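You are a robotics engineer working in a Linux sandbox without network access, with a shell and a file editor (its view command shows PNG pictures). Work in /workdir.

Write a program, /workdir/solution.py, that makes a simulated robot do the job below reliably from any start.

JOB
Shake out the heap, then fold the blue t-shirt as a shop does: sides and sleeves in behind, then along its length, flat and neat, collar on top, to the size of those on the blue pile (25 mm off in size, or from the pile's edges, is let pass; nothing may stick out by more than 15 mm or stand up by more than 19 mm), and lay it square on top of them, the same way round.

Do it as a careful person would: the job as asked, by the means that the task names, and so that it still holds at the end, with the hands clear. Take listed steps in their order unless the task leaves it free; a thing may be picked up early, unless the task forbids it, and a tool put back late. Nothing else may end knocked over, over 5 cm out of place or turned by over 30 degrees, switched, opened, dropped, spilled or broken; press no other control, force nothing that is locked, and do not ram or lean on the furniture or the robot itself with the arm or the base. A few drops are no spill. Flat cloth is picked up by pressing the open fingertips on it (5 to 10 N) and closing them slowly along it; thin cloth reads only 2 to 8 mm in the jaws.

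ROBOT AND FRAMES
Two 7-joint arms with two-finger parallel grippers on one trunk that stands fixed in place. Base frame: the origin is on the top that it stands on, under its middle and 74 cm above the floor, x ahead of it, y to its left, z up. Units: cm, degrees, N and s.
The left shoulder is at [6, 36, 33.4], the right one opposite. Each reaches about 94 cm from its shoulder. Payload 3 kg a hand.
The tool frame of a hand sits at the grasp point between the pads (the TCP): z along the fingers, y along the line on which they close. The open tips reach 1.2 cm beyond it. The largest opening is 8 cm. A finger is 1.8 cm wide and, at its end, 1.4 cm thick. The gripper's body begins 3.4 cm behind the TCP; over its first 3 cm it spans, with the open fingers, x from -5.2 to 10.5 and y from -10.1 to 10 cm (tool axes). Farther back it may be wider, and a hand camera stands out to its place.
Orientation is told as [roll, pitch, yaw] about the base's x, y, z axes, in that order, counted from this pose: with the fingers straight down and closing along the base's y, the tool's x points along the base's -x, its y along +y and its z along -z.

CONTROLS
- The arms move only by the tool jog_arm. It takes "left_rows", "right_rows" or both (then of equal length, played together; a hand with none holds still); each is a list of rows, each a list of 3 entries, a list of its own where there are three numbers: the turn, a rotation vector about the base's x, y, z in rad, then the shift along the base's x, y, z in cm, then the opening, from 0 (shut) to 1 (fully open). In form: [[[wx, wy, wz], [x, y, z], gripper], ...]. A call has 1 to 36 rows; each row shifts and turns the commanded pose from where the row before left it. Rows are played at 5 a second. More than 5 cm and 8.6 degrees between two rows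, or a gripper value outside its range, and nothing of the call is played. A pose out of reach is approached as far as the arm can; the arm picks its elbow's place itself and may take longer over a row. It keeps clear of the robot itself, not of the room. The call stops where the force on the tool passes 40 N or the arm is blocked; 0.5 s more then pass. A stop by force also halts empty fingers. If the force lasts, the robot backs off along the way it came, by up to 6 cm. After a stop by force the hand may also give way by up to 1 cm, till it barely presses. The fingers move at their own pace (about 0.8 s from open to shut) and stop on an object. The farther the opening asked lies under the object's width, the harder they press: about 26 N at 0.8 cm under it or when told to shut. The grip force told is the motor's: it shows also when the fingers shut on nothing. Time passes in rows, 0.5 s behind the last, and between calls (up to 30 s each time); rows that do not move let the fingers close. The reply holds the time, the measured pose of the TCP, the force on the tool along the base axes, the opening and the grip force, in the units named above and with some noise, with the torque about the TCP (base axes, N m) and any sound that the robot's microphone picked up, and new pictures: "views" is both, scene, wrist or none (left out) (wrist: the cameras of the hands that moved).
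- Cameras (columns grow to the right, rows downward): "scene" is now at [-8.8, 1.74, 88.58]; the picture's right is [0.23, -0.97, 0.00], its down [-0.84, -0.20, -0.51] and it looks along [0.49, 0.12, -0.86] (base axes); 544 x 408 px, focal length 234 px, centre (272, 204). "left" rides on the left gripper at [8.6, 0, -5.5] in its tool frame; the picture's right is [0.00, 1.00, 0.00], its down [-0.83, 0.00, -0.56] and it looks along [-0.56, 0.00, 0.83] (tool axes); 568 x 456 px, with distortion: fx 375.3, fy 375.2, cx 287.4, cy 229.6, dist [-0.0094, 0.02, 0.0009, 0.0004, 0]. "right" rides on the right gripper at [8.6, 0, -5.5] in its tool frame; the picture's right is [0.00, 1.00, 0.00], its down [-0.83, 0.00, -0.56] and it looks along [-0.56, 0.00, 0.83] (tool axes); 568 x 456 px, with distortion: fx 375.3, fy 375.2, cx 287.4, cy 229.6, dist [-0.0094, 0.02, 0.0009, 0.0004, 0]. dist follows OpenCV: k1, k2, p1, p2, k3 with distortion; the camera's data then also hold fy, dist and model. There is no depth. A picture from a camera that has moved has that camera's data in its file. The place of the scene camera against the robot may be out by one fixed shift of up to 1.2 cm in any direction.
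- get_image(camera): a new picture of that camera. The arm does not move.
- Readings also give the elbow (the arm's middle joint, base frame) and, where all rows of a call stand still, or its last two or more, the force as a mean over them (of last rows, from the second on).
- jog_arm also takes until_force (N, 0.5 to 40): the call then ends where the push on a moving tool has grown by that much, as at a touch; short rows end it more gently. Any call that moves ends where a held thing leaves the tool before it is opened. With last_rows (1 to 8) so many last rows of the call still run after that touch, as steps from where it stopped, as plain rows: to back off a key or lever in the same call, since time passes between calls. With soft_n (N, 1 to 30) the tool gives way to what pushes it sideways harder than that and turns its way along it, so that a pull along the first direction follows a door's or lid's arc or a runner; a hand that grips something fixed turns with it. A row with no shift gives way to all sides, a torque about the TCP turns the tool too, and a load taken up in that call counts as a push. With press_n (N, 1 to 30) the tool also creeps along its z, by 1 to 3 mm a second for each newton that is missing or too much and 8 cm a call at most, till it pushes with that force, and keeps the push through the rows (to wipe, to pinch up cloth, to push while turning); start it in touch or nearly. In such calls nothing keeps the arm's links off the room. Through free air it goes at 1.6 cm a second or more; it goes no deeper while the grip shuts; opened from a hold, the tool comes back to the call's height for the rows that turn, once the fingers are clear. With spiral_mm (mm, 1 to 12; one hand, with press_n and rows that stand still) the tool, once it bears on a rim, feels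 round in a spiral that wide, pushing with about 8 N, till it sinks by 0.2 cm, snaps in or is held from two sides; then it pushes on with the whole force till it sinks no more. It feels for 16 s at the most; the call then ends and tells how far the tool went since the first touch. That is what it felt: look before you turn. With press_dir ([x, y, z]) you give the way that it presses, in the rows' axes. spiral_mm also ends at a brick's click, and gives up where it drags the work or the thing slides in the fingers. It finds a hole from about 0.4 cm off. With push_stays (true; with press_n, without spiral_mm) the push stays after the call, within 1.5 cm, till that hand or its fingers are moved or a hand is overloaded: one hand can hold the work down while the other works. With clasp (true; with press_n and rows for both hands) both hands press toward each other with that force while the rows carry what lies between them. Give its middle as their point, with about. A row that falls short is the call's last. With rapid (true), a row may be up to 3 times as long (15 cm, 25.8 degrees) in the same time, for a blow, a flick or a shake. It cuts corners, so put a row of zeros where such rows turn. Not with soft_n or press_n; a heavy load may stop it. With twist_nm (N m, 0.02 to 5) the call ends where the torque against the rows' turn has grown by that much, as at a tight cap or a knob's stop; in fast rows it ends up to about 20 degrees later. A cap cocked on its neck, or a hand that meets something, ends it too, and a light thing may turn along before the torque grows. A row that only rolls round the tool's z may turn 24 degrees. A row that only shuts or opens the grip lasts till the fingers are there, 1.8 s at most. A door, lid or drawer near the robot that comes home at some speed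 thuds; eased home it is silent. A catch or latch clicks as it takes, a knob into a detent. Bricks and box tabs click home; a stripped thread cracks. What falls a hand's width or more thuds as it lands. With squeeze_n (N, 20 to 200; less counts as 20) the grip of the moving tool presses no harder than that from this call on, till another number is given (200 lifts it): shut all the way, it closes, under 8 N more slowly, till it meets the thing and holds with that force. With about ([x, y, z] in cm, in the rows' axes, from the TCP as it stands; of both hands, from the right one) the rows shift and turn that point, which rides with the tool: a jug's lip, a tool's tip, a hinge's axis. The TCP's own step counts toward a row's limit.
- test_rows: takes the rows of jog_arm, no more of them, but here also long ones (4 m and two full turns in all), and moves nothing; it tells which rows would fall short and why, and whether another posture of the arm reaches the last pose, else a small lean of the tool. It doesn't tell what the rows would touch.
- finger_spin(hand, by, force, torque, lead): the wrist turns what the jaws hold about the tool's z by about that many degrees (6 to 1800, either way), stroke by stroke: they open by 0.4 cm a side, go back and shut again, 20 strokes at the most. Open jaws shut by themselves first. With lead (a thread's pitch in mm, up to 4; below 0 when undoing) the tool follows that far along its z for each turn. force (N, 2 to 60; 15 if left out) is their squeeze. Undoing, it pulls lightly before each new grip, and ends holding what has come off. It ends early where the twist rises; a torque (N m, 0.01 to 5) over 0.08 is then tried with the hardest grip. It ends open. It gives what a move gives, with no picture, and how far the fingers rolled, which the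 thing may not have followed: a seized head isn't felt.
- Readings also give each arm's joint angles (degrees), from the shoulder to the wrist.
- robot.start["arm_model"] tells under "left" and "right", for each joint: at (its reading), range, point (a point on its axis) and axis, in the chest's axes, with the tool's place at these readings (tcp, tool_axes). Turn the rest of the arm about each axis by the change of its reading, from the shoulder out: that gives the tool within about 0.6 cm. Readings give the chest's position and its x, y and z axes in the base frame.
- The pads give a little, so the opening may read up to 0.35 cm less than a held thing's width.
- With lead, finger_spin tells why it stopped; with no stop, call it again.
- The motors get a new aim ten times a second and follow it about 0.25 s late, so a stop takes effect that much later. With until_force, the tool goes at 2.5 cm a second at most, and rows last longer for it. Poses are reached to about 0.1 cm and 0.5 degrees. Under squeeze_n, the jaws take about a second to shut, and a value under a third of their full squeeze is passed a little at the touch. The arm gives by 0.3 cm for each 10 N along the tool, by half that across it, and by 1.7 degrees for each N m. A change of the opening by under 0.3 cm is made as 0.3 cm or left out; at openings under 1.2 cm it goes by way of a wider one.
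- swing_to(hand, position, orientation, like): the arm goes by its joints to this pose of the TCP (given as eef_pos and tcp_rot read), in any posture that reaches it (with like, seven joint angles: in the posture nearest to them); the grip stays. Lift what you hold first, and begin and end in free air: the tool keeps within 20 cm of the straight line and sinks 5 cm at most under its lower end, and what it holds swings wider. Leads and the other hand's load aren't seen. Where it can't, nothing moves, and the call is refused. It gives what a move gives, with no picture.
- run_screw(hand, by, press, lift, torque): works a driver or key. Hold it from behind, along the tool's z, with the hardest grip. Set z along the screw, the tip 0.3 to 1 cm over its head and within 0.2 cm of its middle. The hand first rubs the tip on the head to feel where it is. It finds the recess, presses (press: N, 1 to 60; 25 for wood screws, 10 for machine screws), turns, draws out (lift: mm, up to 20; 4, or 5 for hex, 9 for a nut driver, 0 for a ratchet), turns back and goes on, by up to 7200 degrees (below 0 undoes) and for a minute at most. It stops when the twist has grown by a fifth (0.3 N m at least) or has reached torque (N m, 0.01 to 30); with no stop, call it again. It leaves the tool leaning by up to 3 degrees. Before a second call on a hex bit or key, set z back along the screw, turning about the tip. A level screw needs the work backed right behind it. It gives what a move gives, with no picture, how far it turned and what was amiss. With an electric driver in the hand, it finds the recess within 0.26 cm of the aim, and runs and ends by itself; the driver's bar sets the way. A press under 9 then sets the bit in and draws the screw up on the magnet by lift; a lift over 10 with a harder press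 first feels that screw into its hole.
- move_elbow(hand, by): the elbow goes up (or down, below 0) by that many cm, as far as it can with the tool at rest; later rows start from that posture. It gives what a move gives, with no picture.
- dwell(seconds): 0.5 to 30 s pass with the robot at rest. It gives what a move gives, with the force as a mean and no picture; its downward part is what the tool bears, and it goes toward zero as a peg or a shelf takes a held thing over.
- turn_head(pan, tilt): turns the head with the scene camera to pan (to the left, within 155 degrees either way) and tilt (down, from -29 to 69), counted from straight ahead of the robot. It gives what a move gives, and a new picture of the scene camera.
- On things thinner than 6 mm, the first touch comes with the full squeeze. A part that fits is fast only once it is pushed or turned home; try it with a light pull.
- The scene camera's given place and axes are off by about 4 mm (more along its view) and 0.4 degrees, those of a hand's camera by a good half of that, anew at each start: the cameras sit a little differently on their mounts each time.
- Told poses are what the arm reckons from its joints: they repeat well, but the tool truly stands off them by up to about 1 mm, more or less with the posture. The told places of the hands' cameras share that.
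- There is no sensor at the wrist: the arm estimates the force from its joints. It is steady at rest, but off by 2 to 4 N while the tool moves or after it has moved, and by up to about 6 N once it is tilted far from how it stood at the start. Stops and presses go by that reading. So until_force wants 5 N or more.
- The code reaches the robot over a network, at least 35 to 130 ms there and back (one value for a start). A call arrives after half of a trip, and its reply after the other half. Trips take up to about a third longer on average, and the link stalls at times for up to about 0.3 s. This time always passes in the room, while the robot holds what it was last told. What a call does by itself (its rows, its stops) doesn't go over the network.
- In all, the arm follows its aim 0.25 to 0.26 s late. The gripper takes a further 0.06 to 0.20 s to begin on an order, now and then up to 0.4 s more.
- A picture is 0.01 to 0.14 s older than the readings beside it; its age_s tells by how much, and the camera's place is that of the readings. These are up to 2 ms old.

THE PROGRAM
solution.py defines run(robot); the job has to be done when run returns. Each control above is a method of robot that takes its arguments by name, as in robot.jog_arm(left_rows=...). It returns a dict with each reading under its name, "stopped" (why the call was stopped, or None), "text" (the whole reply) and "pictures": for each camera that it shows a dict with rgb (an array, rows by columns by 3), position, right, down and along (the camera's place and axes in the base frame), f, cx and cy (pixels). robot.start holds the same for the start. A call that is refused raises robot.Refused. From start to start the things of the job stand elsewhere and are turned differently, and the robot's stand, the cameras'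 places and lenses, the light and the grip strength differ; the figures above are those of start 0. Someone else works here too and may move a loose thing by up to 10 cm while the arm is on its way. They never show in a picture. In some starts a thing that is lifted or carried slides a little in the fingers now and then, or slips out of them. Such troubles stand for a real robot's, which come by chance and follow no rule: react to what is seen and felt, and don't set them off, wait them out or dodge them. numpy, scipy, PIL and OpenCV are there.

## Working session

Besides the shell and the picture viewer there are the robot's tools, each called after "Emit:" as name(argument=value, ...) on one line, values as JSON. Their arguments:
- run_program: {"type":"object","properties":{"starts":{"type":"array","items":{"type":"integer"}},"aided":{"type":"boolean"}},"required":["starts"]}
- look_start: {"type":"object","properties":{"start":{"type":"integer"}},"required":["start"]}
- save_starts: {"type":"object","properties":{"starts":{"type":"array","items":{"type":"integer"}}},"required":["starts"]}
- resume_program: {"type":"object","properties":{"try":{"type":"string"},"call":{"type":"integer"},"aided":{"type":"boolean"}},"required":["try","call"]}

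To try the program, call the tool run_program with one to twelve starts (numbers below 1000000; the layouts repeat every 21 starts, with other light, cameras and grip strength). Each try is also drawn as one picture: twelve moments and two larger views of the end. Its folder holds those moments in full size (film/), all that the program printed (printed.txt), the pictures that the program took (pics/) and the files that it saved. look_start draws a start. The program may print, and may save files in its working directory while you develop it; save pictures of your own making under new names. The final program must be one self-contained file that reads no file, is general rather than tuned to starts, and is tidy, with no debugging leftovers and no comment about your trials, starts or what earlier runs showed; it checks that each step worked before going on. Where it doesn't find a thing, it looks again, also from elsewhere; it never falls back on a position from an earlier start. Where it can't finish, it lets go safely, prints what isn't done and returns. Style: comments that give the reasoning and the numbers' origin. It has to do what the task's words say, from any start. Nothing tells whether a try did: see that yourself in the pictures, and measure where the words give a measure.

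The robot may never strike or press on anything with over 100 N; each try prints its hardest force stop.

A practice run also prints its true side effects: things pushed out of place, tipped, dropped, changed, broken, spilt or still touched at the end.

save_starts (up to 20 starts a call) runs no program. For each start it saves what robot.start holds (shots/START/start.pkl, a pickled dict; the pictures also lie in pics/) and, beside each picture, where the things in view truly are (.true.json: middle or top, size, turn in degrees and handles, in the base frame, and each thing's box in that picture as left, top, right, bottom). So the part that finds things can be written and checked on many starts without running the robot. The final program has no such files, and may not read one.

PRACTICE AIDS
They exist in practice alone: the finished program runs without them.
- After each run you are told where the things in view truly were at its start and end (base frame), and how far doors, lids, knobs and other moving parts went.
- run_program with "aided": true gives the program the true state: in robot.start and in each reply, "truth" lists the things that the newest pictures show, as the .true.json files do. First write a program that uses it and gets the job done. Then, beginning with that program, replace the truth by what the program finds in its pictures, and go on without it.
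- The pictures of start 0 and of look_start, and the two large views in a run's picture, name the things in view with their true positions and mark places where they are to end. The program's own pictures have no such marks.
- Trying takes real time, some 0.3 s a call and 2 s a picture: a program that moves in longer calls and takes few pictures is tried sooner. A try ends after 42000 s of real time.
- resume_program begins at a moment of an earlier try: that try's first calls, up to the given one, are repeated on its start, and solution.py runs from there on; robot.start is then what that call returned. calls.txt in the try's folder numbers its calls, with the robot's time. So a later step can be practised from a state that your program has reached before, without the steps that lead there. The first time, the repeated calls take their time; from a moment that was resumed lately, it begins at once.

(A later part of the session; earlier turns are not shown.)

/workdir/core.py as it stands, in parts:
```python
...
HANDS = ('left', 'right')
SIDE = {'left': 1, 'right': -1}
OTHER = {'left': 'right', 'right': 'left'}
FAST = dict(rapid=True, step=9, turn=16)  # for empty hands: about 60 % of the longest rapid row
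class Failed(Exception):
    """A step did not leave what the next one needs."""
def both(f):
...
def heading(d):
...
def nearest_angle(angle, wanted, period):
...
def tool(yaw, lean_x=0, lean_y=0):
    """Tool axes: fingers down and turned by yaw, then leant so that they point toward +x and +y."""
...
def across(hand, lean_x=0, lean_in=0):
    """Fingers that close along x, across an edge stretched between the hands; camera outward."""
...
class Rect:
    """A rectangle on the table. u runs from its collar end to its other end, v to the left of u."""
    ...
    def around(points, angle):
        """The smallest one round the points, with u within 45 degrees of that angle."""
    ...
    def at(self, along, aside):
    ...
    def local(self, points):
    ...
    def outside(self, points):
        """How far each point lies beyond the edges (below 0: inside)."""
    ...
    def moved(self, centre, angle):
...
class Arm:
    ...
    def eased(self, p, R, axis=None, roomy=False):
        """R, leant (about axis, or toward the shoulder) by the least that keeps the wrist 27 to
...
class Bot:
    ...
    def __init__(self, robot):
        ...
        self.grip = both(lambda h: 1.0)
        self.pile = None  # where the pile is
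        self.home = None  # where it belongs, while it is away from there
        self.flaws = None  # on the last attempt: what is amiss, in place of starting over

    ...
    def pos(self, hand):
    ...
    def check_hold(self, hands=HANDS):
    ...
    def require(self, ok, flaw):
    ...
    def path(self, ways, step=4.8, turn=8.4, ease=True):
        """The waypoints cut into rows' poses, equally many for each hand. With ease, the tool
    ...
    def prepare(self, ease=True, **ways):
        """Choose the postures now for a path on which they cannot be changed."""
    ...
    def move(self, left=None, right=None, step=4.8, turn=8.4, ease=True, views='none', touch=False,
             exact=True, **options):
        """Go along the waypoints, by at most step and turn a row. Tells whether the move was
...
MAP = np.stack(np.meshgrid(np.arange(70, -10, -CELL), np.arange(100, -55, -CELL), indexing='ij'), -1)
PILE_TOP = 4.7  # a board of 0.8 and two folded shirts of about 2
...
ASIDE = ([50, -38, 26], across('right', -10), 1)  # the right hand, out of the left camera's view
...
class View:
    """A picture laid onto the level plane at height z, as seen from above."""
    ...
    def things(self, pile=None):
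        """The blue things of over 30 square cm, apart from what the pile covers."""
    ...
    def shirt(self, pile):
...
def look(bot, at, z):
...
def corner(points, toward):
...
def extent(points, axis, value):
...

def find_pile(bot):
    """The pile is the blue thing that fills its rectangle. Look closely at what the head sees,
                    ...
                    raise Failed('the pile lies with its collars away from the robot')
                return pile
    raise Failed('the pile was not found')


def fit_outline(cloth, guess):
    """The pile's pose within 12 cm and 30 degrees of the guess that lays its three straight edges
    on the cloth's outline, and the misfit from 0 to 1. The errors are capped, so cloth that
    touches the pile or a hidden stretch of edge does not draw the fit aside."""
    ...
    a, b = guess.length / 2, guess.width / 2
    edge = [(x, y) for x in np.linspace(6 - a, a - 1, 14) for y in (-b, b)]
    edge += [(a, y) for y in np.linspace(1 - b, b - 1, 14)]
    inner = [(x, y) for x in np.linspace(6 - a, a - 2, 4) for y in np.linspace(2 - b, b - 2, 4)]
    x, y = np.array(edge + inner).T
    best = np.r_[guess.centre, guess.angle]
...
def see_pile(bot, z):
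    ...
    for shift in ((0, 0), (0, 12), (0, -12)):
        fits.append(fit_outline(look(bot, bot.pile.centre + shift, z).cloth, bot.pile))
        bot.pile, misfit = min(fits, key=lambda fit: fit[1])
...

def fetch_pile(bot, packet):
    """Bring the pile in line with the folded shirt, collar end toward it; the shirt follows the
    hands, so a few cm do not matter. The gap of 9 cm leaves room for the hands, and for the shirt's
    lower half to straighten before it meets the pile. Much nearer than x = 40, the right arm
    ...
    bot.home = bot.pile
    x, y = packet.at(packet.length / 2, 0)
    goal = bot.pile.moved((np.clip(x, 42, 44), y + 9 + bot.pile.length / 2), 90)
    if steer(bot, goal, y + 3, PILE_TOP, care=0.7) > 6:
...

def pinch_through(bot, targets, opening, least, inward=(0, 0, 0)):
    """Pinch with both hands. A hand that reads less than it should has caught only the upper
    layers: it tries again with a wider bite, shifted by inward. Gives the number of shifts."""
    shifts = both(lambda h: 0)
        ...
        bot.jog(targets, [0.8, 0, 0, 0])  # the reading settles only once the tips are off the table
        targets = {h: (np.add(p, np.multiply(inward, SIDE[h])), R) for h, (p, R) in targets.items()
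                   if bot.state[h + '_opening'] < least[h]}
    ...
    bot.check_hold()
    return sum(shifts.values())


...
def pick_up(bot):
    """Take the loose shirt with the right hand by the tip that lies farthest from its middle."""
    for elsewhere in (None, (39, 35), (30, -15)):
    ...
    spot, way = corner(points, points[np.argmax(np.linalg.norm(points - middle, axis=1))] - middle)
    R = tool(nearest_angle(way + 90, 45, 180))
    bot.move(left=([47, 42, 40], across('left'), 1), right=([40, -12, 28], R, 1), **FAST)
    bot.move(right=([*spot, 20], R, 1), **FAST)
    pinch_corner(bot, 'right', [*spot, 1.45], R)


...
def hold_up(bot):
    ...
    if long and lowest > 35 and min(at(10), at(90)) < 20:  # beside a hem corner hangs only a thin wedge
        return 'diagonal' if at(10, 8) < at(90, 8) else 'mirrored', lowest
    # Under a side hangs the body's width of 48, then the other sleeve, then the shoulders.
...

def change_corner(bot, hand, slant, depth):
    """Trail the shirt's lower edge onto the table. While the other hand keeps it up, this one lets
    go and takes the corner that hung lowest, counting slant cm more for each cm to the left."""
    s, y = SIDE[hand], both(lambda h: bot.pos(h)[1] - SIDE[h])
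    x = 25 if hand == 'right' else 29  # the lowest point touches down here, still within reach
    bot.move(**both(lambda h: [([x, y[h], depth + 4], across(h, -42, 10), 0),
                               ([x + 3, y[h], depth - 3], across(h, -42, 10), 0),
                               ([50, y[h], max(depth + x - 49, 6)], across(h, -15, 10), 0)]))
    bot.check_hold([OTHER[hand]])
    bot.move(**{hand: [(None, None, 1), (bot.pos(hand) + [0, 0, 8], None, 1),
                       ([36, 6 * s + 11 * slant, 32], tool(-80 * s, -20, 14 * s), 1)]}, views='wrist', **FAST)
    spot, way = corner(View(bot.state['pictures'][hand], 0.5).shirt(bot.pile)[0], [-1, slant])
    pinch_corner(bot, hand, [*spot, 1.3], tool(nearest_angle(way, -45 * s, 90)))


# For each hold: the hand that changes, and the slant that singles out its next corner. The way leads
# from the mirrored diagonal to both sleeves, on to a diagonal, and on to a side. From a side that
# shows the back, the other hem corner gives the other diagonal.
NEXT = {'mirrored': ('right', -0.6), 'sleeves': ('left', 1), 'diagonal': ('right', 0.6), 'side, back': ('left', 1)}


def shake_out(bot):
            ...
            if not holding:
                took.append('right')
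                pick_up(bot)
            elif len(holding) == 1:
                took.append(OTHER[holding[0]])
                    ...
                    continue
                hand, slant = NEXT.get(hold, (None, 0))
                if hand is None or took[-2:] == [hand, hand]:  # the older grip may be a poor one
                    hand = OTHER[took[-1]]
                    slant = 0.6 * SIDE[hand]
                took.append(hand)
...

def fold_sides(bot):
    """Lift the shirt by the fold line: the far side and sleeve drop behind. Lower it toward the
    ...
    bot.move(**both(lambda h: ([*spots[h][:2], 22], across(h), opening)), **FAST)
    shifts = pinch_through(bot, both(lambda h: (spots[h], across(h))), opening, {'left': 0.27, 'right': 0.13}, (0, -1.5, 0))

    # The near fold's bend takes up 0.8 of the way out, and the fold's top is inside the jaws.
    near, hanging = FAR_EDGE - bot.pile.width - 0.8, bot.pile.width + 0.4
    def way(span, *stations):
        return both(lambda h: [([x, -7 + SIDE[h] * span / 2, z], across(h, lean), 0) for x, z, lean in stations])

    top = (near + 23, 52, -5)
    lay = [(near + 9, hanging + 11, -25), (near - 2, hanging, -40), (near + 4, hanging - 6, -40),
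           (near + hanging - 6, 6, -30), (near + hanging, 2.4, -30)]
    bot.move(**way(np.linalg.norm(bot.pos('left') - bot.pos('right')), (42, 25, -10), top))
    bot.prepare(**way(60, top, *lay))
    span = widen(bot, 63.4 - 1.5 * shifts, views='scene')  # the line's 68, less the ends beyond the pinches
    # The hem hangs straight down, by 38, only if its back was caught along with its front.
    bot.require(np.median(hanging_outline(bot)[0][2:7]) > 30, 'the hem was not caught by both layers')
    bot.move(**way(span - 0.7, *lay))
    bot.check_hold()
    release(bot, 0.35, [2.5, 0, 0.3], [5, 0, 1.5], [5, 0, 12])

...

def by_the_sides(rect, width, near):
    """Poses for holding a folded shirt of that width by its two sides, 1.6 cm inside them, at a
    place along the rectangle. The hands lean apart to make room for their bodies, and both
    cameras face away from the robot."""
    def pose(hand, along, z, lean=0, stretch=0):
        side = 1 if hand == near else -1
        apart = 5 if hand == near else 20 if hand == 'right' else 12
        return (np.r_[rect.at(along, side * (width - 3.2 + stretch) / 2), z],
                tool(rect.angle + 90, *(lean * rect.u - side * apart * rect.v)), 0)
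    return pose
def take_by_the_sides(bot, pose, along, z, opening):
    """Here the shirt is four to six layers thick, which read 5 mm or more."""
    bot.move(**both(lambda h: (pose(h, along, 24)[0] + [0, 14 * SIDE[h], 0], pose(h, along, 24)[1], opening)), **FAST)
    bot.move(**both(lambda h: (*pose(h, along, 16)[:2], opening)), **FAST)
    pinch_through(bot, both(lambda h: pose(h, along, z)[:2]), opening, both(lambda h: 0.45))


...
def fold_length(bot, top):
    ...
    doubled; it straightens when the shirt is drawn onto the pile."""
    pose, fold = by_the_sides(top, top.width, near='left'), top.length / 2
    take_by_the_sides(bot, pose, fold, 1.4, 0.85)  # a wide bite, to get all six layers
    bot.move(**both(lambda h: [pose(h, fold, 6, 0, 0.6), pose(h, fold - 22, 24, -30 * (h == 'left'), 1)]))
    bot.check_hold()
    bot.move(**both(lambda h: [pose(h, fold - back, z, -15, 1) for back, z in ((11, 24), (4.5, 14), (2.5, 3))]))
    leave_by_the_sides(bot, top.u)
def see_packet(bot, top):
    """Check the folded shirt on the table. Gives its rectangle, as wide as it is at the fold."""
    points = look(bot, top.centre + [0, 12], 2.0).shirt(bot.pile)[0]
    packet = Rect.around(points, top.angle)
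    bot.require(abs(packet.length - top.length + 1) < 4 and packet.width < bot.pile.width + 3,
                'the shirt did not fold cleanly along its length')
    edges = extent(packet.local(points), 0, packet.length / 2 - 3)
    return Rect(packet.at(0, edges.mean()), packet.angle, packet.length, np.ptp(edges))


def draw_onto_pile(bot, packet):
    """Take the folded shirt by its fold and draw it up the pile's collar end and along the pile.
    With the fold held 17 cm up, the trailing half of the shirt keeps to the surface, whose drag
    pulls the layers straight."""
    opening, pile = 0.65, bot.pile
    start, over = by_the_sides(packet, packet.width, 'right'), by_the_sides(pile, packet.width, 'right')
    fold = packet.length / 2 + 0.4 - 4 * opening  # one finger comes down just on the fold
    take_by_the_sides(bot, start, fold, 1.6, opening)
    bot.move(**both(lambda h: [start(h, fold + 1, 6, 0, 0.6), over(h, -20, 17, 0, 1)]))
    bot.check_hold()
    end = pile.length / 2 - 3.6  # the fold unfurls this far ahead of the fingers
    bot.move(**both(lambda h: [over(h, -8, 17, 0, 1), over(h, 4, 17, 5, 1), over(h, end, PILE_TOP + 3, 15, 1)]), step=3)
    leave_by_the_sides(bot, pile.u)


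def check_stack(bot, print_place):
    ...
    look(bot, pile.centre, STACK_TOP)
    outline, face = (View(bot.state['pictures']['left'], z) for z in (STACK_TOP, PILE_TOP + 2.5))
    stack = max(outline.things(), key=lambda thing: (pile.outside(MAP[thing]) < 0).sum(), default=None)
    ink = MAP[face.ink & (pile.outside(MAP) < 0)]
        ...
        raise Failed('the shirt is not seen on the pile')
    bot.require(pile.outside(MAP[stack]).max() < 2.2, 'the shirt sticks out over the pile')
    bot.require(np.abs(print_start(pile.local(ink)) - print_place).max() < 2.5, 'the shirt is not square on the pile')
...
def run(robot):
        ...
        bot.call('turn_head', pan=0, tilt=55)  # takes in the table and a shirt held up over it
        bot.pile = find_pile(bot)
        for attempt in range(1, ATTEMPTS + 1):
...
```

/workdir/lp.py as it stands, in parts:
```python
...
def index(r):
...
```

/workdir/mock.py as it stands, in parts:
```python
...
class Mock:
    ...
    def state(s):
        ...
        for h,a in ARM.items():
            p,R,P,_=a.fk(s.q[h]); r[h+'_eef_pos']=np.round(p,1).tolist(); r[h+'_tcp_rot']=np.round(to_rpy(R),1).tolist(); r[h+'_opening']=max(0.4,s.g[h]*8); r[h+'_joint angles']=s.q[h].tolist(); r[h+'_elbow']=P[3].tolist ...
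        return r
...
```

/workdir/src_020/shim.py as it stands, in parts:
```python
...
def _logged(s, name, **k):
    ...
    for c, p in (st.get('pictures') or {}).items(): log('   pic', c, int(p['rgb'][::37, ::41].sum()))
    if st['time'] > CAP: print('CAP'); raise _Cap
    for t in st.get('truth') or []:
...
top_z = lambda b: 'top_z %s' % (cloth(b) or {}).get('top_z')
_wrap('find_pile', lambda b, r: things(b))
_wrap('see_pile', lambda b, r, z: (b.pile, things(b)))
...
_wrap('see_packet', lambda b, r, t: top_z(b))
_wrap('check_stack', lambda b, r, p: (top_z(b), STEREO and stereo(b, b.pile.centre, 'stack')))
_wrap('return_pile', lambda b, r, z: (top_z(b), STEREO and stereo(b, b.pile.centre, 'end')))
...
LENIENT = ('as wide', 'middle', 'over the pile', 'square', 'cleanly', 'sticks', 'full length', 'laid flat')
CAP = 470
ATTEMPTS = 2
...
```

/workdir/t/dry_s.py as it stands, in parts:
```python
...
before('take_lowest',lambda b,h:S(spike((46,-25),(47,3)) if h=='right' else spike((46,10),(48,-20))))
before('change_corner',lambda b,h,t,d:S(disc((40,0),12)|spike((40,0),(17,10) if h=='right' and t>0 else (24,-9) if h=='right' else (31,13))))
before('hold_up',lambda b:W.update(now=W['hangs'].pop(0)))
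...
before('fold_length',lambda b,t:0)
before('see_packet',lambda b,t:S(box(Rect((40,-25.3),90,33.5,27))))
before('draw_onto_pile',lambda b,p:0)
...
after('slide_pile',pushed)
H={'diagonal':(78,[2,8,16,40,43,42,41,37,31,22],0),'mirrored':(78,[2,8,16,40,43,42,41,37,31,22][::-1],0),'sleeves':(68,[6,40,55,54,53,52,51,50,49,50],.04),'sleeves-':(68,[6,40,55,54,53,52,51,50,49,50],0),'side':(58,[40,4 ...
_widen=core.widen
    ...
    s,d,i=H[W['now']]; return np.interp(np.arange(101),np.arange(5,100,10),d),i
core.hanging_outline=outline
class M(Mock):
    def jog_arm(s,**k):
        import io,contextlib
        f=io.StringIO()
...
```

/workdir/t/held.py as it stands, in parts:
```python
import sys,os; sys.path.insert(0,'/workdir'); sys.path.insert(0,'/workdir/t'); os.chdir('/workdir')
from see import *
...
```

```bash
cd /workdir/t; cat > /tmp/edit21.py <<'EOF'
import sys; sys.path.insert(0,'/workdir/t')
from sub import sub
# ---- A, G
sub('d','''    """Take the loose shirt with the right hand by the tip that lies farthest from its middle."""''',
'''    """Take the loose shirt by the tip that lies farthest from its middle. Gives the hand."""''')
sub('d','''    R = tool(nearest_angle(way + 90, 45, 180))
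    bot.move(left=([47, 42, 40], across('left'), 1), right=([40, -12, 28], R, 1), **FAST)
    bot.move(right=([*spot, 20], R, 1), **FAST)
    pinch_corner(bot, 'right', [*spot, 1.45], R)
''','''    hand = 'right' if spot[1] < 23 else 'left'
    R = tool(nearest_angle(way + 90, -45 * SIDE[hand], 180))
    parked = {'left': ([47, 42, 40], across('left'), 1), 'right': ASIDE}
    bot.move(**{**parked, hand: ([40, 12 * SIDE[hand], 28], R, 1)}, **FAST)
    bot.move(**{hand: ([*spot, 20], R, 1)}, **FAST)
    pinch_corner(bot, hand, [*spot, 1.45], R)
    return hand
''')
sub('d','''                took.append('right')
                pick_up(bot)
''','''                took.append(pick_up(bot))
''')
sub('d',"""return 'diagonal' if at(10, 8) < at(90, 8) else 'mirrored', lowest""","""return 'diagonal' if at(36, 3) > at(64, 3) else 'mirrored', lowest""")
sub('d','''def change_corner(bot, hand, slant, depth):
    """Trail the shirt's lower edge onto the table. While the other hand keeps it up, this one lets
    go and takes the corner that hung lowest, counting slant cm more for each cm to the left."""
    s, y = SIDE[hand], both(lambda h: bot.pos(h)[1] - SIDE[h])
    x = 25 if hand == 'right' else 29  # the lowest point touches down here, still within reach
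    bot.move(**both(lambda h: [([x, y[h], depth + 4], across(h, -42, 10), 0),
                               ([x + 3, y[h], depth - 3], across(h, -42, 10), 0),
                               ([50, y[h], max(depth + x - 49, 6)], across(h, -15, 10), 0)]))
    bot.check_hold([OTHER[hand]])
    bot.move(**{hand: [(None, None, 1), (bot.pos(hand) + [0, 0, 8], None, 1),
                       ([36, 6 * s + 11 * slant, 32], tool(-80 * s, -20, 14 * s), 1)]}, views='wrist', **FAST)
    spot, way = corner(View(bot.state['pictures'][hand], 0.5).shirt(bot.pile)[0], [-1, slant])
    pinch_corner(bot, hand, [*spot, 1.3], tool(nearest_angle(way, -45 * s, 90)))


# For each hold: the hand that changes, and the slant that singles out its next corner. The way leads
# from the mirrored diagonal to both sleeves, on to a diagonal, and on to a side. From a side that
# shows the back, the other hem corner gives the other diagonal.
NEXT = {'mirrored': ('right', -0.6), 'sleeves': ('left', 1), 'diagonal': ('right', 0.6), 'side, back': ('left', 1)}
''','''def change_corner(bot, hand, toward, depth):
    """Trail the shirt's lower edge onto the table, so that it points toward the robot or away from
    it. While the other hand keeps the shirt up, this one lets go and takes the corner that reaches
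    farthest that way."""
    s, y = SIDE[hand], both(lambda h: bot.pos(h)[1] - SIDE[h])
    if toward[0] < 0:
        x = 25 if hand == 'right' else 29  # the lowest point touches down here, still within reach
        stations = [(x, depth + 4, -42), (x + 3, depth - 3, -42), (50, max(depth + x - 49, 6), -15)]
        eye, yaw = ([36, 6 * s + 11 * toward[1], 32], tool(-80 * s, -20, 14 * s), 1), -45 * s
    else:
        stations = [(47, depth + 4, -12), (44, depth - 3, -15), (26, max(depth - 20, 20), -42)]
        eye, yaw = ([49, 0, 32], tool(-80 * s, 0, 14 * s), 1), -120 * s
    bot.move(**both(lambda h: [([x, y[h], z], across(h, lean, 10), 0) for x, z, lean in stations]))
    bot.check_hold([OTHER[hand]])
    bot.move(**{hand: [(None, None, 1), (bot.pos(hand) + [0, 0, 8], None, 1), eye]}, views='wrist', **FAST)
    points = View(bot.state['pictures'][hand], 0.5).shirt(bot.pile)[0]
    points = points[s * (points[:, 1] - y[OTHER[hand]]) > 12]  # what rises to the other hand is no corner
    if not len(points):
        raise Failed('no corner lies on the table')
    spot, way = corner(points, toward)
    pinch_corner(bot, hand, [*spot, 1.3], tool(nearest_angle(way, yaw, 90)))


# For each hold: the hand that changes, and the direction that singles out its next corner. The way
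# leads from the mirrored diagonal to both sleeves, on to a diagonal, and on to a side. From a side
# that shows the back, the other hem corner gives the other diagonal. Under a diagonal the sleeve hangs
# behind the hem; trailed toward the robot it would be drawn out from under it, and twist the shirt.
NEXT = {'mirrored': ('right', (-1, -0.6)), 'sleeves': ('left', (-1, 1)),
        'diagonal': ('right', (1, 0.35)), 'side, back': ('left', (-1, 1))}
''')
sub('d','''                hand, slant = NEXT.get(hold, (None, 0))''','''                hand, toward = NEXT.get(hold, (None, None))''')
sub('d','''                    slant = 0.6 * SIDE[hand]''','''                    toward = (-1, 0.6 * SIDE[hand])''')
sub('d','''change_corner(bot, hand, slant, depth)
            mishaps''','''change_corner(bot, hand, toward, depth)
            mishaps''')
# ---- B
sub('d','''        return both(lambda h: [([x, -7 + SIDE[h] * span / 2, z], across(h, lean), 0) for x, z, lean in stations])

    top = (near + 23, 52, -5)
    lay = [(near + 9, hanging + 11, -25), (near - 2, hanging, -40), (near + 4, hanging - 6, -40),
           (near + hanging - 6, 6, -30), (near + hanging, 2.4, -30)]
    bot.move(**way(np.linalg.norm(bot.pos('left') - bot.pos('right')), (42, 25, -10), top))
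    bot.prepare(**way(60, top, *lay))
''','''        return both(lambda h: [([x, -7 + SIDE[h] * span / 2, z - dip * (h == 'left')], across(h, lean), 0)
                               for x, z, lean, dip in stations])

    # The hem hangs 10 less than the sleeve. Its hand dips early, so that it too trails the right way.
    def lay(dip):
        return [(near + 15, hanging + 16, -20, 8.5 + dip), (near + 1.5, hanging + 4.5, -35, dip),
                (near - 2, hanging, -40, 0), (near + 4, hanging - 6, -40, 0),
                (near + hanging - 6, 6, -30, 0), (near + hanging, 2.4, -30, 0)]

    top = (near + 23, 52, -5, 0)
    bot.move(**way(np.linalg.norm(bot.pos('left') - bot.pos('right')), (42, 25, -10, 0), top))
    bot.prepare(**way(60, top, *lay(0)))
''')
sub('d','''    bot.move(**way(span - 0.7, *lay))
    bot.check_hold()
    release(bot, 0.35''','''    for dip in (0, 1.5, 3):
        if dip:
            bot.move(**way(span - 0.7, (near + 21, 25, -15, 0), top))
            shake(bot, HANDS)
        bot.move(**way(span - 0.7 - dip / 4, *lay(dip)), views='scene')
        bot.check_hold()
        if flare(bot) < 1.3:
            break
    release(bot, 0.35''')
sub('d','''def fold_sides(bot):''','''def flare(bot):
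    """How far the strip's near edge stands out from a straight line, as the head sees it."""
    points = View(bot.state['pictures']['scene'], 1.0).shirt(bot.pile)[0]
    edge = np.array([extent(points, 1, y)[0] for y in range(-30, 22, 2)])
    return np.median(edge[:15]) - edge.min()


def fold_sides(bot):''')
# ---- C, D
sub('d','''def by_the_sides(rect, width, near):
    """Poses for holding a folded shirt of that width by its two sides, 1.6 cm inside them, at a
    place along the rectangle. The hands lean apart to make room for their bodies, and both
    cameras face away from the robot."""
    def pose(hand, along, z, lean=0, stretch=0):
        side = 1 if hand == near else -1
        apart = 5 if hand == near else 20 if hand == 'right' else 12
        return (np.r_[rect.at(along, side * (width - 3.2 + stretch) / 2), z],''','''def by_the_sides(rect, width, near):
    """Poses for holding a folded shirt of that width by its two sides, at a place along the
    rectangle: 1.6 cm inside the near side, and 2.2 inside the far one, whose lower layers end
    sooner. The hands lean apart to make room for their bodies, and both cameras face away from
    the robot."""
    def pose(hand, along, z, lean=0, stretch=0):
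        side, inside = (1, 1.6) if hand == near else (-1, 2.2)
        apart = 5 if hand == near else 20 if hand == 'right' else 12
        return (np.r_[rect.at(along, side * ((width + stretch) / 2 - inside)), z],''')
sub('d','''    """Here the shirt is four to six layers thick, which read 5 mm or more."""''','''    """Here the shirt is four to six layers thick, which read 5.5 mm or more. Gives by how much
    each hand had to move inward to get them."""''')
sub('d','''    pinch_through(bot, both(lambda h: pose(h, along, z)[:2]), opening, both(lambda h: 0.45))
''','''    inward = both(lambda h: 0.035 * (pose(OTHER[h], along, z)[0] - pose(h, along, z)[0]))  # 0.8 cm
    shifts = pinch_through(bot, both(lambda h: pose(h, along, z)[:2]), opening, both(lambda h: 0.53), inward)
    return both(lambda h: shifts[h] * inward[h])
''')
sub('d','''def pinch_through(bot, targets, opening, least, inward=(0, 0, 0)):''','''def pinch_through(bot, targets, opening, least, inward):''')
sub('d','''shifted by inward. Gives the number of shifts."""''','''shifted by inward. Gives how often each did."""''')
sub('d','''(np.add(p, np.multiply(inward, SIDE[h])), R)''','''(np.add(p, inward[h]), R)''')
sub('d','''    return sum(shifts.values())
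''','''    return shifts
''')
sub('d','''    shifts = pinch_through(bot, both(lambda h: (spots[h], across(h))), opening, {'left': 0.27, 'right': 0.13}, (0, -1.5, 0))
''','''    shifts = pinch_through(bot, both(lambda h: (spots[h], across(h))), opening, {'left': 0.27, 'right': 0.13},
                           both(lambda h: (0, -1.5 * SIDE[h], 0)))
''')
sub('d','63.4 - 1.5 * shifts,','63.4 - 1.5 * sum(shifts.values()),')
sub('d','''def by_the_sides(rect, width, near):''','''def by_the_sides(rect, width, near, shifts=None):''')
sub('d','''(width + stretch) / 2 - inside)), z],''','''(width + stretch) / 2 - inside)), z] + (shifts[hand] if shifts else 0),''')
sub('d','''    pose, fold = by_the_sides(top, top.width, near='left'), top.length / 2
    take_by_the_sides(bot, pose, fold, 1.4, 0.85)  # a wide bite, to get all six layers
''','''    fold = top.length / 2
    shifts = take_by_the_sides(bot, by_the_sides(top, top.width, 'left'), fold, 1.4, 0.85)  # a wide bite
    pose = by_the_sides(top, top.width, 'left', shifts)
''')
sub('d','((11, 24), (4.5, 14), (2.5, 3))','((14, 24), (5.5, 14), (-1, 3))')
sub('d','''    """Check the folded shirt on the table. Gives its rectangle, as wide as it is at the fold."""
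    points = look(bot, top.centre + [0, 12], 2.0).shirt(bot.pile)[0]
    packet = Rect.around(points, top.angle)
    bot.require(abs(packet.length - top.length + 1) < 4 and packet.width < bot.pile.width + 3,
                'the shirt did not fold cleanly along its length')
    edges = extent(packet.local(points), 0, packet.length / 2 - 3)
    return Rect(packet.at(0, edges.mean()), packet.angle, packet.length, np.ptp(edges))
''','''    """Check the folded shirt on the table. Gives its fold, as a rectangle of no length."""
    points = look(bot, top.centre + [0, 14], 2.0).shirt(bot.pile)[0]
    packet = Rect.around(points, top.angle)
    bot.require(abs(packet.length - top.length) < 4 and packet.width < bot.pile.width + 3,
                'the shirt did not fold cleanly along its length')
    points = top.local(points)
    sides = np.median([extent(points, 0, points[:, 0].max() - d) for d in (4, 5, 6, 7)], axis=0)
    ends = [np.median([extent(points, 1, side + s * d)[1] for d in (2, 3, 4)]) for side, s in zip(sides, (1, -1))]
    skew = np.degrees(np.arctan2(ends[0] - ends[1], np.ptp(sides) - 6))
    return Rect(top.at(np.mean(ends), sides.mean()), top.angle + skew, 0, np.ptp(sides))
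''')
sub('d','''def draw_onto_pile(bot, packet):
    """Take the folded shirt by its fold and draw it up the pile's collar end and along the pile.
    With the fold held 17 cm up, the trailing half of the shirt keeps to the surface, whose drag
    pulls the layers straight."""
    opening, pile = 0.65, bot.pile
    start, over = by_the_sides(packet, packet.width, 'right'), by_the_sides(pile, packet.width, 'right')
    fold = packet.length / 2 + 0.4 - 4 * opening  # one finger comes down just on the fold
    take_by_the_sides(bot, start, fold, 1.6, opening)
    bot.move(**both(lambda h: [start(h, fold + 1, 6, 0, 0.6), over(h, -20, 17, 0, 1)]))
    bot.check_hold()
    end = pile.length / 2 - 3.6  # the fold unfurls this far ahead of the fingers
    bot.move(**both(lambda h: [over(h, -8, 17, 0, 1), over(h, 4, 17, 5, 1), over(h, end, PILE_TOP + 3, 15, 1)]), step=3)
    leave_by_the_sides(bot, pile.u)
''','''def draw_onto_pile(bot, fold):
    """Take the folded shirt by its fold and draw it up the pile's collar end and along the pile.
    Held 24 cm up, the hem half hangs straight, and the last 10 cm of both halves still keep to
    the surface, whose drag pulls the layers straight."""
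    opening, pile = 0.65, bot.pile
    bite = 0.4 - 4 * opening  # one finger comes down just on the fold
    shifts = take_by_the_sides(bot, by_the_sides(fold, fold.width, 'right'), bite, 1.6, opening)
    start, over = (by_the_sides(rect, fold.width, 'right', shifts) for rect in (fold, pile))
    bot.move(**both(lambda h: [start(h, bite + 1, 6, 0, 0.6), over(h, -22, 24, 0, 1)]))
    bot.check_hold()
    end = pile.length / 2 - 3.2  # the fold unfurls this far ahead of the fingers
    stations = ((-3, 24, 0), (7.5, 17, 5), (end, PILE_TOP + 3, 15))
    bot.move(**both(lambda h: [over(h, *station, 1) for station in stations]), step=3)
    leave_by_the_sides(bot, pile.u)


def press_fold(bot, back):
    """Pat the fold down with the open fingertips."""
    pile = bot.pile
    for aside in (-2.4, 2.4):
        spot, R = pile.at(pile.length / 2 - back, aside), tool(pile.angle - 180)
        R = bot.arm['left'].eased(np.r_[spot, 8], R, axis=R[:, 1])
        bot.move(left=([*spot, PILE_TOP + 8], R, 1), ease=False, **FAST)
        bot.move(left=([*spot, PILE_TOP + 5], R, 1), ease=False)
        bot.move(left=([*spot, PILE_TOP + 1.5], R, 1), ease=False, step=0.5, touch=True, until_force=12)
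        bot.move(left=([*spot, PILE_TOP + 8], R, 1), ease=False)
''')
sub('c','''def fetch_pile(bot, packet):''','''def fetch_pile(bot, fold):''')
sub('c','The gap of 9 cm','The gap of 8 cm')
sub('c','''    x, y = packet.at(packet.length / 2, 0)
    goal = bot.pile.moved((np.clip(x, 42, 44), y + 9 + bot.pile.length / 2), 90)''','''    x, y = fold.centre
    goal = bot.pile.moved((np.clip(x, 42, 44), y + 8 + bot.pile.length / 2), 90)''')
# ---- F
sub('a','''        self.pile = None  # where the pile is
''','''        self.pile = None  # where the pile is
        self.outline = None  # points round it, in its own axes
''')
sub('c','''                return pile
    raise Failed('the pile was not found')
''','''                bot.pile, bot.outline = pile, outline(thing, pile)
                return
    raise Failed('the pile was not found')


def outline(thing, pile):
    """48 points round a thing's edge, in the pile's axes."""
    edge = pile.local(MAP[thing & ~ndi.binary_erosion(thing)])
    return edge[np.argsort(heading(edge.T))[np.linspace(0, len(edge) - 1, 48).astype(int)]]
''')
sub('c','''def fit_outline(cloth, guess):
    """The pile's pose within 12 cm and 30 degrees of the guess that lays its three straight edges
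    on the cloth's outline, and the misfit''','''def fit_outline(cloth, edge, guess):
    """The pile's pose within 12 cm and 30 degrees of the guess that lays the points of its edge
    on the cloth's outline, and the misfit''')
sub('c','''    edge = [(x, y) for x in np.linspace(6 - a, a - 1, 14) for y in (-b, b)]
    edge += [(a, y) for y in np.linspace(1 - b, b - 1, 14)]
''','')
sub('c','np.array(edge + inner).T','np.vstack([edge, inner]).T')
sub('c','.cloth, bot.pile))','.cloth, bot.outline, bot.pile))')
sub('d','bot.pile = find_pile(bot)','find_pile(bot)')
sub('d','''    outline, face = (View(''','''    edges, face = (View(''')
sub('d','max(outline.things(),','max(edges.things(),')
sub('d','''    bot.require(pile.outside(MAP[stack]).max()''','''    bot.outline = outline(stack, pile)
    bot.require(pile.outside(MAP[stack]).max()''')
EOF
python3 /tmp/edit21.py; cd ..; ./mk; cd t; cat see.py; cat > fl.py <<'EOF'
import sys,os; sys.path.insert(0,'/workdir'); sys.path.insert(0,'/workdir/t'); os.chdir('/workdir')
from see import *
from lp import index
import core
for s in (0,11,14,15,19,3,6,12,17,20):
    I=index('020_start%d'%s)
    x=[x for x in I if x[2]=='scene' and x[1]=='fold_line' and x[3]][-1]
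    class B: state={'pictures':{'scene':load(x[3])}}; pile=core.Rect((34,56),0,35,40)
    print(s,round(core.flare(B),2))
EOF
python3 fl.py
```

```text
import sys,re,glob,time,pickle; sys.path.insert(0,'/workdir')
import numpy as np, core
from core import *
from util import load
from ov import overviews
from picks import pics
np.set_printoptions(precision=1,suppress=True)
Rect.__repr__=lambda s:'Rect(%.1f %.1f a=%.1f %.1fx%.1f)'%(*s.centre,s.angle,s.length,s.width)
class Fake(Bot):
    def __init__(s,state,left=None): s.state=state; s.flaws=[]; s.pile=None; s.left=left; s.grip=both(lambda h:0); s.looks=[]
    def move(s,**k):
        if k.get('views'): s.state={'pictures':{'left':s.left}}; s.looks.append(np.round(k['left'][0][:2]) if isinstance(k['left'],tuple) else None)
if __name__=='__main__':
  for k in range(12):
    r='014_start%d'%k; b=Fake({'pictures':{'scene':load('runs/%s/pics/001_scene.png'%r)}},load('runs/%s/pics/002_left.png'%r))
    t=time.time(); b.pile=find_pile(b); print(k,b.pile,b.looks,'%.2fs'%(time.time()-t),fit_outline(View(b.left,PILE_TOP).cloth,b.pile))
    O=overviews(r)
    for f,c in zip((fold_line,see_strip),O):
        b.left=c; b.flaws=[]; t=time.time()
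        try: print('   ',f.__name__,f(b),b.flaws,'%.2fs'%(time.time()-t))
        except Failed as e: print('   ',f.__name__,'FAILED',e)
    L=open('runs/%s/log.txt'%r).read().split('\n'); H=[]
    for l in L:
        m=re.match(r'(\d+) (\w+) t=([\d.]+) real=(\d+) L (\[.*?\]) .* R (\[.*?\]) ',l)
        if m: last=(eval(m[5]),eval(m[6]))
        if l.startswith('hang'): H.append((l[:40],last))
    for name,(A,B) in H:
        best=None
        for f in pics(r,'scene'):
            b.state={'pictures':{'scene':load(f)},'left_eef_pos':A,'right_eef_pos':B}
            try: top,d,ink=hanging_outline(b)
            except Failed: continue
            sc=top[3:8].sum()+top[-8:-3].sum()
            if best is None or sc<best[0]: best=(sc,np.median(top[35:66]),ink,d[5::10])
        print('   ',name,'sag %.1f ink %.3f'%best[1:3],best[3])
  b=Fake({},load('runs/016_start3/pics/074_left.png')); b.pile=Rect((35.1,51.9),1.7,35.3,27.6)
  print(see_packet(b,Rect((40,-25),90,34.3,25)),b.flaws)
  b=Fake({},load('runs/016_start3/pics/107_left.png')); b.pile=Rect((32.4,32.5),64.3,35.3,27.6)
  check_stack(b,np.array([2.0,0])); print(b.flaws)
0 0.0
11 0.25
14 0.75
15 1.75
19 0.75
3 1.0
6 1.75
12 3.0
17 1.5
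20 3.75
```

```bash
cd /workdir/t; cat > /tmp/edit21b.py <<'EOF'
import sys; sys.path.insert(0,'/workdir/t')
from sub import sub
sub('d','''    edge = np.array([extent(points, 1, y)[0] for y in range(-30, 22, 2)])
    return np.median(edge[:15]) - edge.min()
''','''    return np.median([extent(points, 1, y)[0] for y in range(-30, 0, 2)]) - points[points[:, 1] > -30, 0].min()
''')
sub('shim.py','''_wrap('find_pile', lambda b, r: things(b))''','''def sides(b, name):
    f = b.pile.at(b.pile.length / 2, 0)
    try:
        b.move(left=[([57, f[1] - 3, 24], tool(-178, -10), 1), ([60, f[1] - 3, 11.5], tool(-178, -25), 1)], views='wrist', exact=False, **FAST); log('SIDE', name, b.n)
        b.move(left=[([57, f[1] + 3, 24], tool(-150, -10), 1), ([f[0] + 2, f[1] + 12, 24], tool(-90, 0, -15), 1), ([f[0] + 2, f[1] + 12, 10], tool(-90, 0, -28), 1)], views='wrist', exact=False, **FAST); log('END', name, b.n)
        b.move(left=([f[0] + 2, f[1] + 12, 25], tool(-90, 0, -10), 1), exact=False, **FAST)
    except Failed as e: print('side view', e); withdraw(b)
def trials(b):
    out = [top_z(b)]
    stereo(b, b.pile.centre + [0, 5], 'stack'); sides(b, 'stack')
    for name, back in (('pat1', 2.2), ('pat2', 5.2)):
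        try: press_fold(b, back)
        except Failed as e: print('pat', e); withdraw(b)
        stereo(b, b.pile.centre + [0, 5], name); out.append(top_z(b)); sides(b, name)
    return out
_flare = flare
def flare(b):
    f = _flare(b); print('flare', round(f, 2)); return f
_wrap('find_pile', lambda b, r: (b.pile, things(b)))''')
sub('shim.py','''lambda b, r, p: (top_z(b), STEREO and stereo(b, b.pile.centre, 'stack')))''','''lambda b, r, p: trials(b))''')
sub('shim.py','''    if st['time'] > CAP: print''','''    if st['time'] > CAP or _time.time() - _T0 > REAL: print''')
sub('shim.py','''CAP = 470''','''CAP, REAL, _T0 = 600, 4700, _time.time()''')
sub('shim.py',''''draw_onto_pile', 'clear_pile\'''',''''draw_onto_pile', 'press_fold', 'clear_pile\'''')
EOF
python3 /tmp/edit21b.py; cd ..; ./mk src/shim.py; cd t; python3 fl.py
python3 - <<'EOF'
s=open('dry_s.py').read()
s=s.replace("(17,10) if h=='right' and t>0 else","(52,13) if t[0]>0 else")
s=s.replace("core.hanging_outline=outline","core.hanging_outline=outline\nFL=[]\ncore.flare=lambda b:FL.pop(0) if FL else 0\nbefore('press_fold',lambda b,k:0)")
s=s.replace("H={'diagonal':(78,[2,8,16,40,43,42,41,37,31,22],0),'mirrored':(78,[2,8,16,40,43,42,41,37,31,22][::-1],0)","H={'diagonal':(78,[2,8,16,43,43,42,39,37,31,22],0),'mirrored':(78,[2,8,16,43,43,42,39,37,31,22][::-1],0)")
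s=s.replace("S(box(Rect((40,-25.3),90,33.5,27)))","S(box(Rect((40,-18.3),90,33.5,27)))")
open('dry_s.py','w').write(s)
EOF
sed -i 's/max(0.4,s.g\[h\]\*8)/max(0.6,s.g[h]*8)/' ../mock.py
python3 -c "
from dry_s import *
FL.extend([2,2,0]); go(((35.1,51.9),1.7),['diagonal','side'],noise=0.4)
go(((33.1,61.9),-10),['mirrored','sleeves','diagonal','side-','diagonal','side'],noise=0.4,shot=6,tip=(44,30))
" 2>&1 | cut -c1-200
```

```text
0 0.0
11 0.25
14 0.75
15 1.75
19 0.75
3 1.0
6 1.75
12 3.0
17 1.5
20 3.75
  7 t=14 pick_up right 
 28 t=70 fold_line {'left': array([47.3, 22.8]), 'right': array([ 34.8, -34.8])} 
 32 t=77 pinch_through {'left': 0, 'right': 0} [0.6, 0.6]
 45 t=112 see_strip (Rect(39.9 -24.7 a=89.6 34.3x26.5), array([ 2.4, -0.1])) ('top_z None', None)
 50 t=122 pinch_through {'left': 0, 'right': 0} [0.6, 0.6]
 57 t=134 see_packet Rect(40.2 -1.7 a=90.0 0.0x26.8) top_z None
   push [90.  13.  -2.2 33.8] -> Rect(33.0 65.0 a=36.3 35.2x27.5)
   push [270.   17.   -2.9  22.1] -> Rect(43.5 51.0 a=58.7 35.2x27.5)
   push [-180.    26.5    5.3   31.1] -> Rect(42.0 24.4 a=89.2 35.2x27.5)
 78 t=180 see_packet Rect(40.2 -1.7 a=90.0 0.0x26.8) top_z None
 84 t=191 pinch_through {'left': 0, 'right': 0} [0.6, 0.6]
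122 t=254 check_stack  ['top_z None', 'top_z None', 'top_z None']
   push [  0.   17.    0.  -22.1] -> Rect(44.9 40.7 a=67.1 35.2x27.5)
   push [ 90.   21.   -3.6 -44.9] -> Rect(31.8 58.0 a=20.8 35.2x27.5)
   push [-90.    6.5   1.3 -18.5] -> Rect(33.9 51.6 a=1.3 35.2x27.5)
143 t=296 return_pile  ('top_z None', None)
The shirt lies folded on the pile.
  home ((35.1, 51.9), 1.7) end Rect(33.9 51.6 a=1.3 35.2x27.5) t=296 cpu=17
  7 t=13 pick_up left 
hold_up    t=58 right [ 47. -32.  60.] q [ 24 -16 -24  95  15 111 -84] min x 3 min y -41 q4 115 WALL 
 64 t=158 fold_line {'left': array([47.3, 22.8]), 'right': array([ 34.8, -34.8])} 
 68 t=165 pinch_through {'left': 0, 'right': 0} [0.6, 0.6]
 75 t=181 see_strip (Rect(39.9 -24.7 a=89.6 34.3x26.5), array([ 2.4, -0.1])) ('top_z None', None)
 80 t=191 pinch_through {'left': 0, 'right': 0} [0.6, 0.6]
 87 t=203 see_packet Rect(40.2 -1.7 a=90.0 0.0x26.8) top_z None
   push [270.    7.    1.2  15. ] -> Rect(34.0 54.9 a=5.9 35.2x27.5)
   push [90.  13.  -2.2 33.8] -> Rect(30.9 67.5 a=40.5 35.2x27.5)
   push [270.   17.   -2.9  22.1] -> Rect(42.9 55.0 a=61.7 35.2x27.5)
   push [-180.    30.4    6.1   28.1] -> Rect(40.9 23.8 a=90.0 35.2x27.5)
114 t=261 see_packet Rect(40.2 -1.7 a=90.0 0.0x26.8) top_z None
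120 t=272 pinch_through {'left': 0, 'right': 0} [0.6, 0.6]
158 t=334 check_stack  ['top_z None', 'top_z None', 'top_z None']
   push [  0.   17.   -2.9 -22.1] -> Rect(46.0 39.8 a=66.2 35.2x27.5)
   push [ 90.   21.   -3.6 -44.9] -> Rect(33.7 57.3 a=20.7 35.2x27.5)
   push [90. 10.  0.  0.] -> Rect(30.3 67.2 a=20.3 35.2x27.5)
   push [270.   13.    2.2 -33.8] -> Rect(33.7 54.3 a=-13.1 35.2x27.5)
   push [90.   7.3  1.5  3.3] -> Rect(34.2 61.9 a=-10.7 35.2x27.5)
191 t=401 return_pile  ('top_z None', None)
The shirt lies folded on the pile.
  home ((33.1, 61.9), -10) end Rect(34.2 61.9 a=-10.7 35.2x27.5) t=401 cpu=31
```

```bash
cd /workdir/t; python3 -c "
from dry_s import *
go(((35.1,51.9),1.7),['diagonal','side'],noise=0.4,quiet=False)
" 2>&1 | cut -c1-170 > /tmp/dry.txt; sed -n '/== change_corner/,/== lay_face_up/p' /tmp/dry.txt; sed -n '/== fold_length/,/== see_packet/p' /tmp/dry.txt | head -30;  sed -n '/== draw_onto/,/== slide_pile/p' /tmp/dry.txt | head -60
```

```text
== change_corner ('right', (1, 0.35), np.float64(43.0))
    t=39 left [26. 36. 23.] q [  3 -24  -8 159   3  87 -95] min x -0 min y 37 q4 159 
    t=39 right [ 26. -36.  23.] q [ -1 -24  -5 159   4  87 -96] min x -0 min y -42 q4 159 
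    t=42 right [49.  0. 32.] q [ 13  10  32 108 -16  74 -29] min x -4 min y -39 q4 159 
    t=44 right [50. 10.  8.] q [ 16  42  33 105 -32  43 -68] min x 20 min y -28 q4 110 
    t=45 right [50. 10.  1.] q [ 19  50  28 102 -36  38 -65] min x 31 min y -24 q4 104 
== hold_up 
    t=49 left [47. 20. 60.] q [ 11 -13  -1  95  23 106 -75] min x -2 min y 30 q4 155 
    t=49 right [ 47. -20.  60.] q [-33 -17  34  94  31 111 -83] min x 4 min y -32 q4 126 
    t=52 left [47. 29. 60.] q [  7 -15  -7  95  20 111 -84] min x 6 min y 30 q4 95 
    t=52 right [ 47. -29.  60.] q [-36 -17  27  94  27 115 -92] min x 6 min y -36 q4 94 
    t=56 left [47. 24. 60.] q [  9 -14  -4  95  21 108 -79] min x 6 min y 33 q4 95 
    t=56 right [ 47. -30.  70.] q [-36 -10  26  73  28 123 -88] min x 7 min y -38 q4 88 
    t=57 left [47. 24. 60.] q [  9 -14  -4  95  21 108 -79] min x 4 min y 32 q4 116 
    t=57 right [ 47. -30.  70.] q [-37 -10  26  73  28 123 -88] min x 4 min y -38 q4 101 
== lay_face_up 
== fold_length 
    t=93 left [28.  6. 24.] q [  31  -27   25  160   10   43 -134] min x -2 min y 10 q4 160 
    t=93 right [ 51. -22.  24.] q [   2    5   14  124    5   70 -166] min x 10 min y -36 q4 136 
    t=96 left [28. -7. 16.] q [  24    8   39  141  -17   32 -103] min x 5 min y 1 q4 152 
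    t=96 right [51. -8. 16.] q [  11   21   19  117    4   61 -152] min x 20 min y -32 q4 122 
    t=97 left [28. -7.  8.] q [ 29  20  30 139 -36  25 -90] min x 19 min y 1 q4 139 
    t=97 right [51. -8.  9.] q [  12   29   18  117    1   52 -151] min x 27 min y -29 q4 117 
    t=98 left [28. -7.  1.] q [ 38  31  20 134 -49  19 -79] min x 21 min y 1 q4 138 
    t=98 right [51. -8.  2.] q [  13   38   16  115   -1   46 -151] min x 28 min y -29 q4 117 
    t=101 left [28. -7.  2.] q [ 37  30  21 135 -48  20 -80] min x 22 min y 1 q4 135 
    t=101 right [51. -8.  2.] q [  13   37   17  115   -1   46 -151] min x 30 min y -28 q4 115 
 44 t=103 pinch_through {'left': 0, 'right': 0} [0.6, 0.6]
    t=103 left [ 28. -29.  24.] q [ 33  27  39 115 -30  16 -89] min x 20 min y -11 q4 138 
    t=103 right [ 51. -30.  24.] q [  -5    3   12  127    2   70 -174] min x 16 min y -35 q4 127 
    t=105 left [28. -6.  3.] q [ 55  28  -4 141 -61  -8 -67] min x 17 min y -9 q4 142 
    t=105 right [52. -7.  3.] q [  16   41   19  106  -16   61 -136] min x 17 min y -34 q4 124 
    t=107 left [28. -5. 12.] q [ 13  13  41 151 -37   6 -92] min x 18 min y 7 q4 151 
    t=107 right [52. -6. 12.] q [  15   32   21  106  -12   70 -137] min x 28 min y -27 q4 106 
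    t=108 left [28.  9. 21.] q [ -92   38  129  170  -45   29 -101] min x 12 min y 15 q4 170 
    t=108 right [ 52. -20.  21.] q [   3   13   20  120  -10   73 -151] min x 20 min y -32 q4 120 
   swing left [  44  -28   11  172   26   23 -149]
    t=111 left [48. 30. 40.] q [-13 -19  18 126   6  82 -28] min x -5 min y 17 q4 163 
    t=111 right [ 50. -38.  26.] q [ -9  -8   7 137   1  61 -93] min x 10 min y -38 q4 137 
== see_packet 
== draw_onto_pile 
    t=161 left [51. 10. 24.] q [ -19   11   48  121   -3   62 -149] min x 19 min y 1 q4 121 
    t=161 right [ 28. -18.  24.] q [  22  -28   19  157    5   69 -146] min x -2 min y -37 q4 157 
   swing left [  27    8    1  121    6   62 -155]
    t=166 left [51. -4. 16.] q [  34   27    6  107    6   56 -144] min x 20 min y 1 q4 115 
    t=166 right [28. -4. 16.] q [  23  -10   35  160    3   26 -125] min x 0 min y -35 q4 160 
    t=167 left [51. -4.  9.] q [  34   34    6  107    6   49 -145] min x 26 min y 1 q4 107 
    t=167 right [28. -4.  9.] q [ 19   8  31 158 -32  15 -99] min x 15 min y -28 q4 158 
    t=168 left [51. -4.  2.] q [  35   42    6  105    6   42 -145] min x 27 min y 1 q4 107 
    t=168 right [28. -4.  2.] q [ 33  23  12 150 -64   9 -73] min x 18 min y -27 q4 155 
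    t=171 left [51. -4.  2.] q [  35   41    6  105    6   43 -145] min x 28 min y 1 q4 105 
    t=171 right [28. -4.  2.] q [ 32  22  14 151 -61  10 -75] min x 21 min y -24 q4 151 
 78 t=172 pinch_through {'left': 0, 'right': 0} [0.6, 0.6]
    t=172 left [53.  2. 24.] q [  29   17    5  109    6   65 -150] min x 21 min y 2 q4 110 
    t=172 right [29.  3. 24.] q [  17  -13   43  145    7   42 -125] min x 3 min y -31 q4 155 
   swing right [  38  -11   22  146    0   42 -119]
    t=175 left [54. 39.  8.] q [  14   21  -13  132  -16   40 -167] min x 16 min y 9 q4 133 
    t=175 right [30. 39.  8.] q [ 57  57  20  76 -28  35 -92] min x 7 min y -31 q4 141 
    t=179 left [54. 40. 17.] q [  14   10  -14  132  -16   52 -169] min x 19 min y 33 q4 133 
    t=179 right [30. 40. 17.] q [ 56  50  23  75 -25  43 -94] min x 20 min y -10 q4 76 
    t=181 left [54. 54. 26.] q [   6    3  -21  126  -19   60 -185] min x 16 min y 37 q4 130 
    t=181 right [30. 26. 26.] q [  39   20   31  111  -16   36 -100] min x 17 min y -22 q4 111 
    t=182 left [48. 30. 40.] q [  9 -18  -1 126   1  82 -23] min x 4 min y 31 q4 129 
    t=182 right [ 50. -38.  26.] q [ -9  -8   7 137   0  61 -93] min x 5 min y -38 q4 146 
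== check_stack 
    t=184 left [51. 24. 45.] q [  8   5   3  93   7 115  13] min x 8 min y 26 q4 115 
    t=184 right [ 50. -38.  26.] q [ -9  -8   7 137   0  61 -93] min x 10 min y -38 q4 137 
    t=185 left [51. 22. 40.] q [  9   6   4  99   7 108  14] min x 17 min y 24 q4 99 
    t=186 left [51. 36. 40.] q [  2   3  -3 102   0 108   0] min x 16 min y 30 q4 102 
    t=187 left [60. 39. 11.] q [  -3   30    0  108   -1   67 -180] min x 16 min y 36 q4 124 
    t=191 left [44. 54. 10.] q [ -13   14  -19  140   38   50 -152] min x 8 min y 37 q4 144 
    t=193 left [44. 54. 25.] q [  -9  -13  -19  145    6   52 -121] min x 6 min y 39 q4 145 
== press_fold 
    t=194 left [45. 40. 13.] q [ -1  -2  -4 159   0  23 -96] min x 7 min y 37 q4 159 
    t=195 left [45. 40. 10.] q [ -1   4  -4 158   1  18 -97] min x 16 min y 37 q4 158 
    t=196 left [45. 40.  6.] q [ -2  11  -3 157   3  12 -99] min x 17 min y 37 q4 158 
    t=198 left [45. 40. 13.] q [  0  -2  -5 159  -1  23 -96] min x 13 min y 37 q4 159 
    t=199 left [40. 40. 13.] q [   2   -7  -12  163   32   32 -130] min x 10 min y 37 q4 163 
    t=200 left [40. 40. 10.] q [   4    0  -13  162   41   28 -137] min x 14 min y 37 q4 162 
    t=201 left [40. 40.  6.] q [   5    8  -11  159   53   25 -147] min x 14 min y 37 q4 161 
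    t=203 left [40. 40. 13.] q [   4   -7  -15  163   31   31 -129] min x 10 min y 37 q4 163 
    t=204 left [51. 22. 40.] q [  4   6  10  99   7 108  14] min x 7 min y 24 q4 159 
    t=206 left [51. 36. 40.] q [ -3   3   3 102   0 108   0] min x 16 min y 30 q4 102 
    t=207 left [60. 39. 11.] q [  -7   30    5  108   -4   67 -178] min x 16 min y 36 q4 124 
    t=211 left [44. 54. 10.] q [ -19   13  -13  140   36   49 -151] min x 8 min y 38 q4 144 
    t=213 left [44. 54. 25.] q [ -15  -13  -13  145    8   52 -122] min x 6 min y 38 q4 145 
== press_fold 
    t=214 left [45. 37. 13.] q [ -6  -2   5 159   0  23 -92] min x 7 min y 36 q4 159 
    t=216 left [45. 37. 10.] q [ -6   4   5 159  -1  18 -91] min x 16 min y 36 q4 159 
    t=216 left [44. 37.  6.] q [ -6  11   4 158  -4  11 -89] min x 17 min y 36 q4 159 
    t=219 left [45. 37. 13.] q [ -7  -2   6 159   1  23 -92] min x 13 min y 36 q4 159 
    t=220 left [40. 37. 13.] q [  -4   -7   -2  163   41   34 -133] min x 10 min y 36 q4 163 
    t=221 left [40. 37. 10.] q [  -2    0   -2  162   48   30 -140] min x 14 min y 37 q4 162 
    t=221 left [40. 37.  6.] q [  -2    8   -1  159   57   26 -149] min x 15 min y 37 q4 161 
    t=224 left [40. 37. 13.] q [  -2   -7   -4  163   41   34 -133] min x 10 min y 37 q4 163 
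    t=225 left [51. 22. 40.] q [ -4   6  18  99   7 108  15] min x 7 min y 25 q4 159 
    t=227 left [51. 36. 40.] q [-11   3  11 102  -1 108   0] min x 16 min y 30 q4 102 
    t=228 left [60. 39. 11.] q [ -15   30   13  108   -8   68 -175] min x 16 min y 36 q4 124 
    t=231 left [44. 54. 10.] q [ -29   13   -3  140   34   48 -149] min x 8 min y 37 q4 144 
    t=234 left [44. 54. 25.] q [ -25  -13   -3  145   10   53 -124] min x 7 min y 37 q4 145 
```

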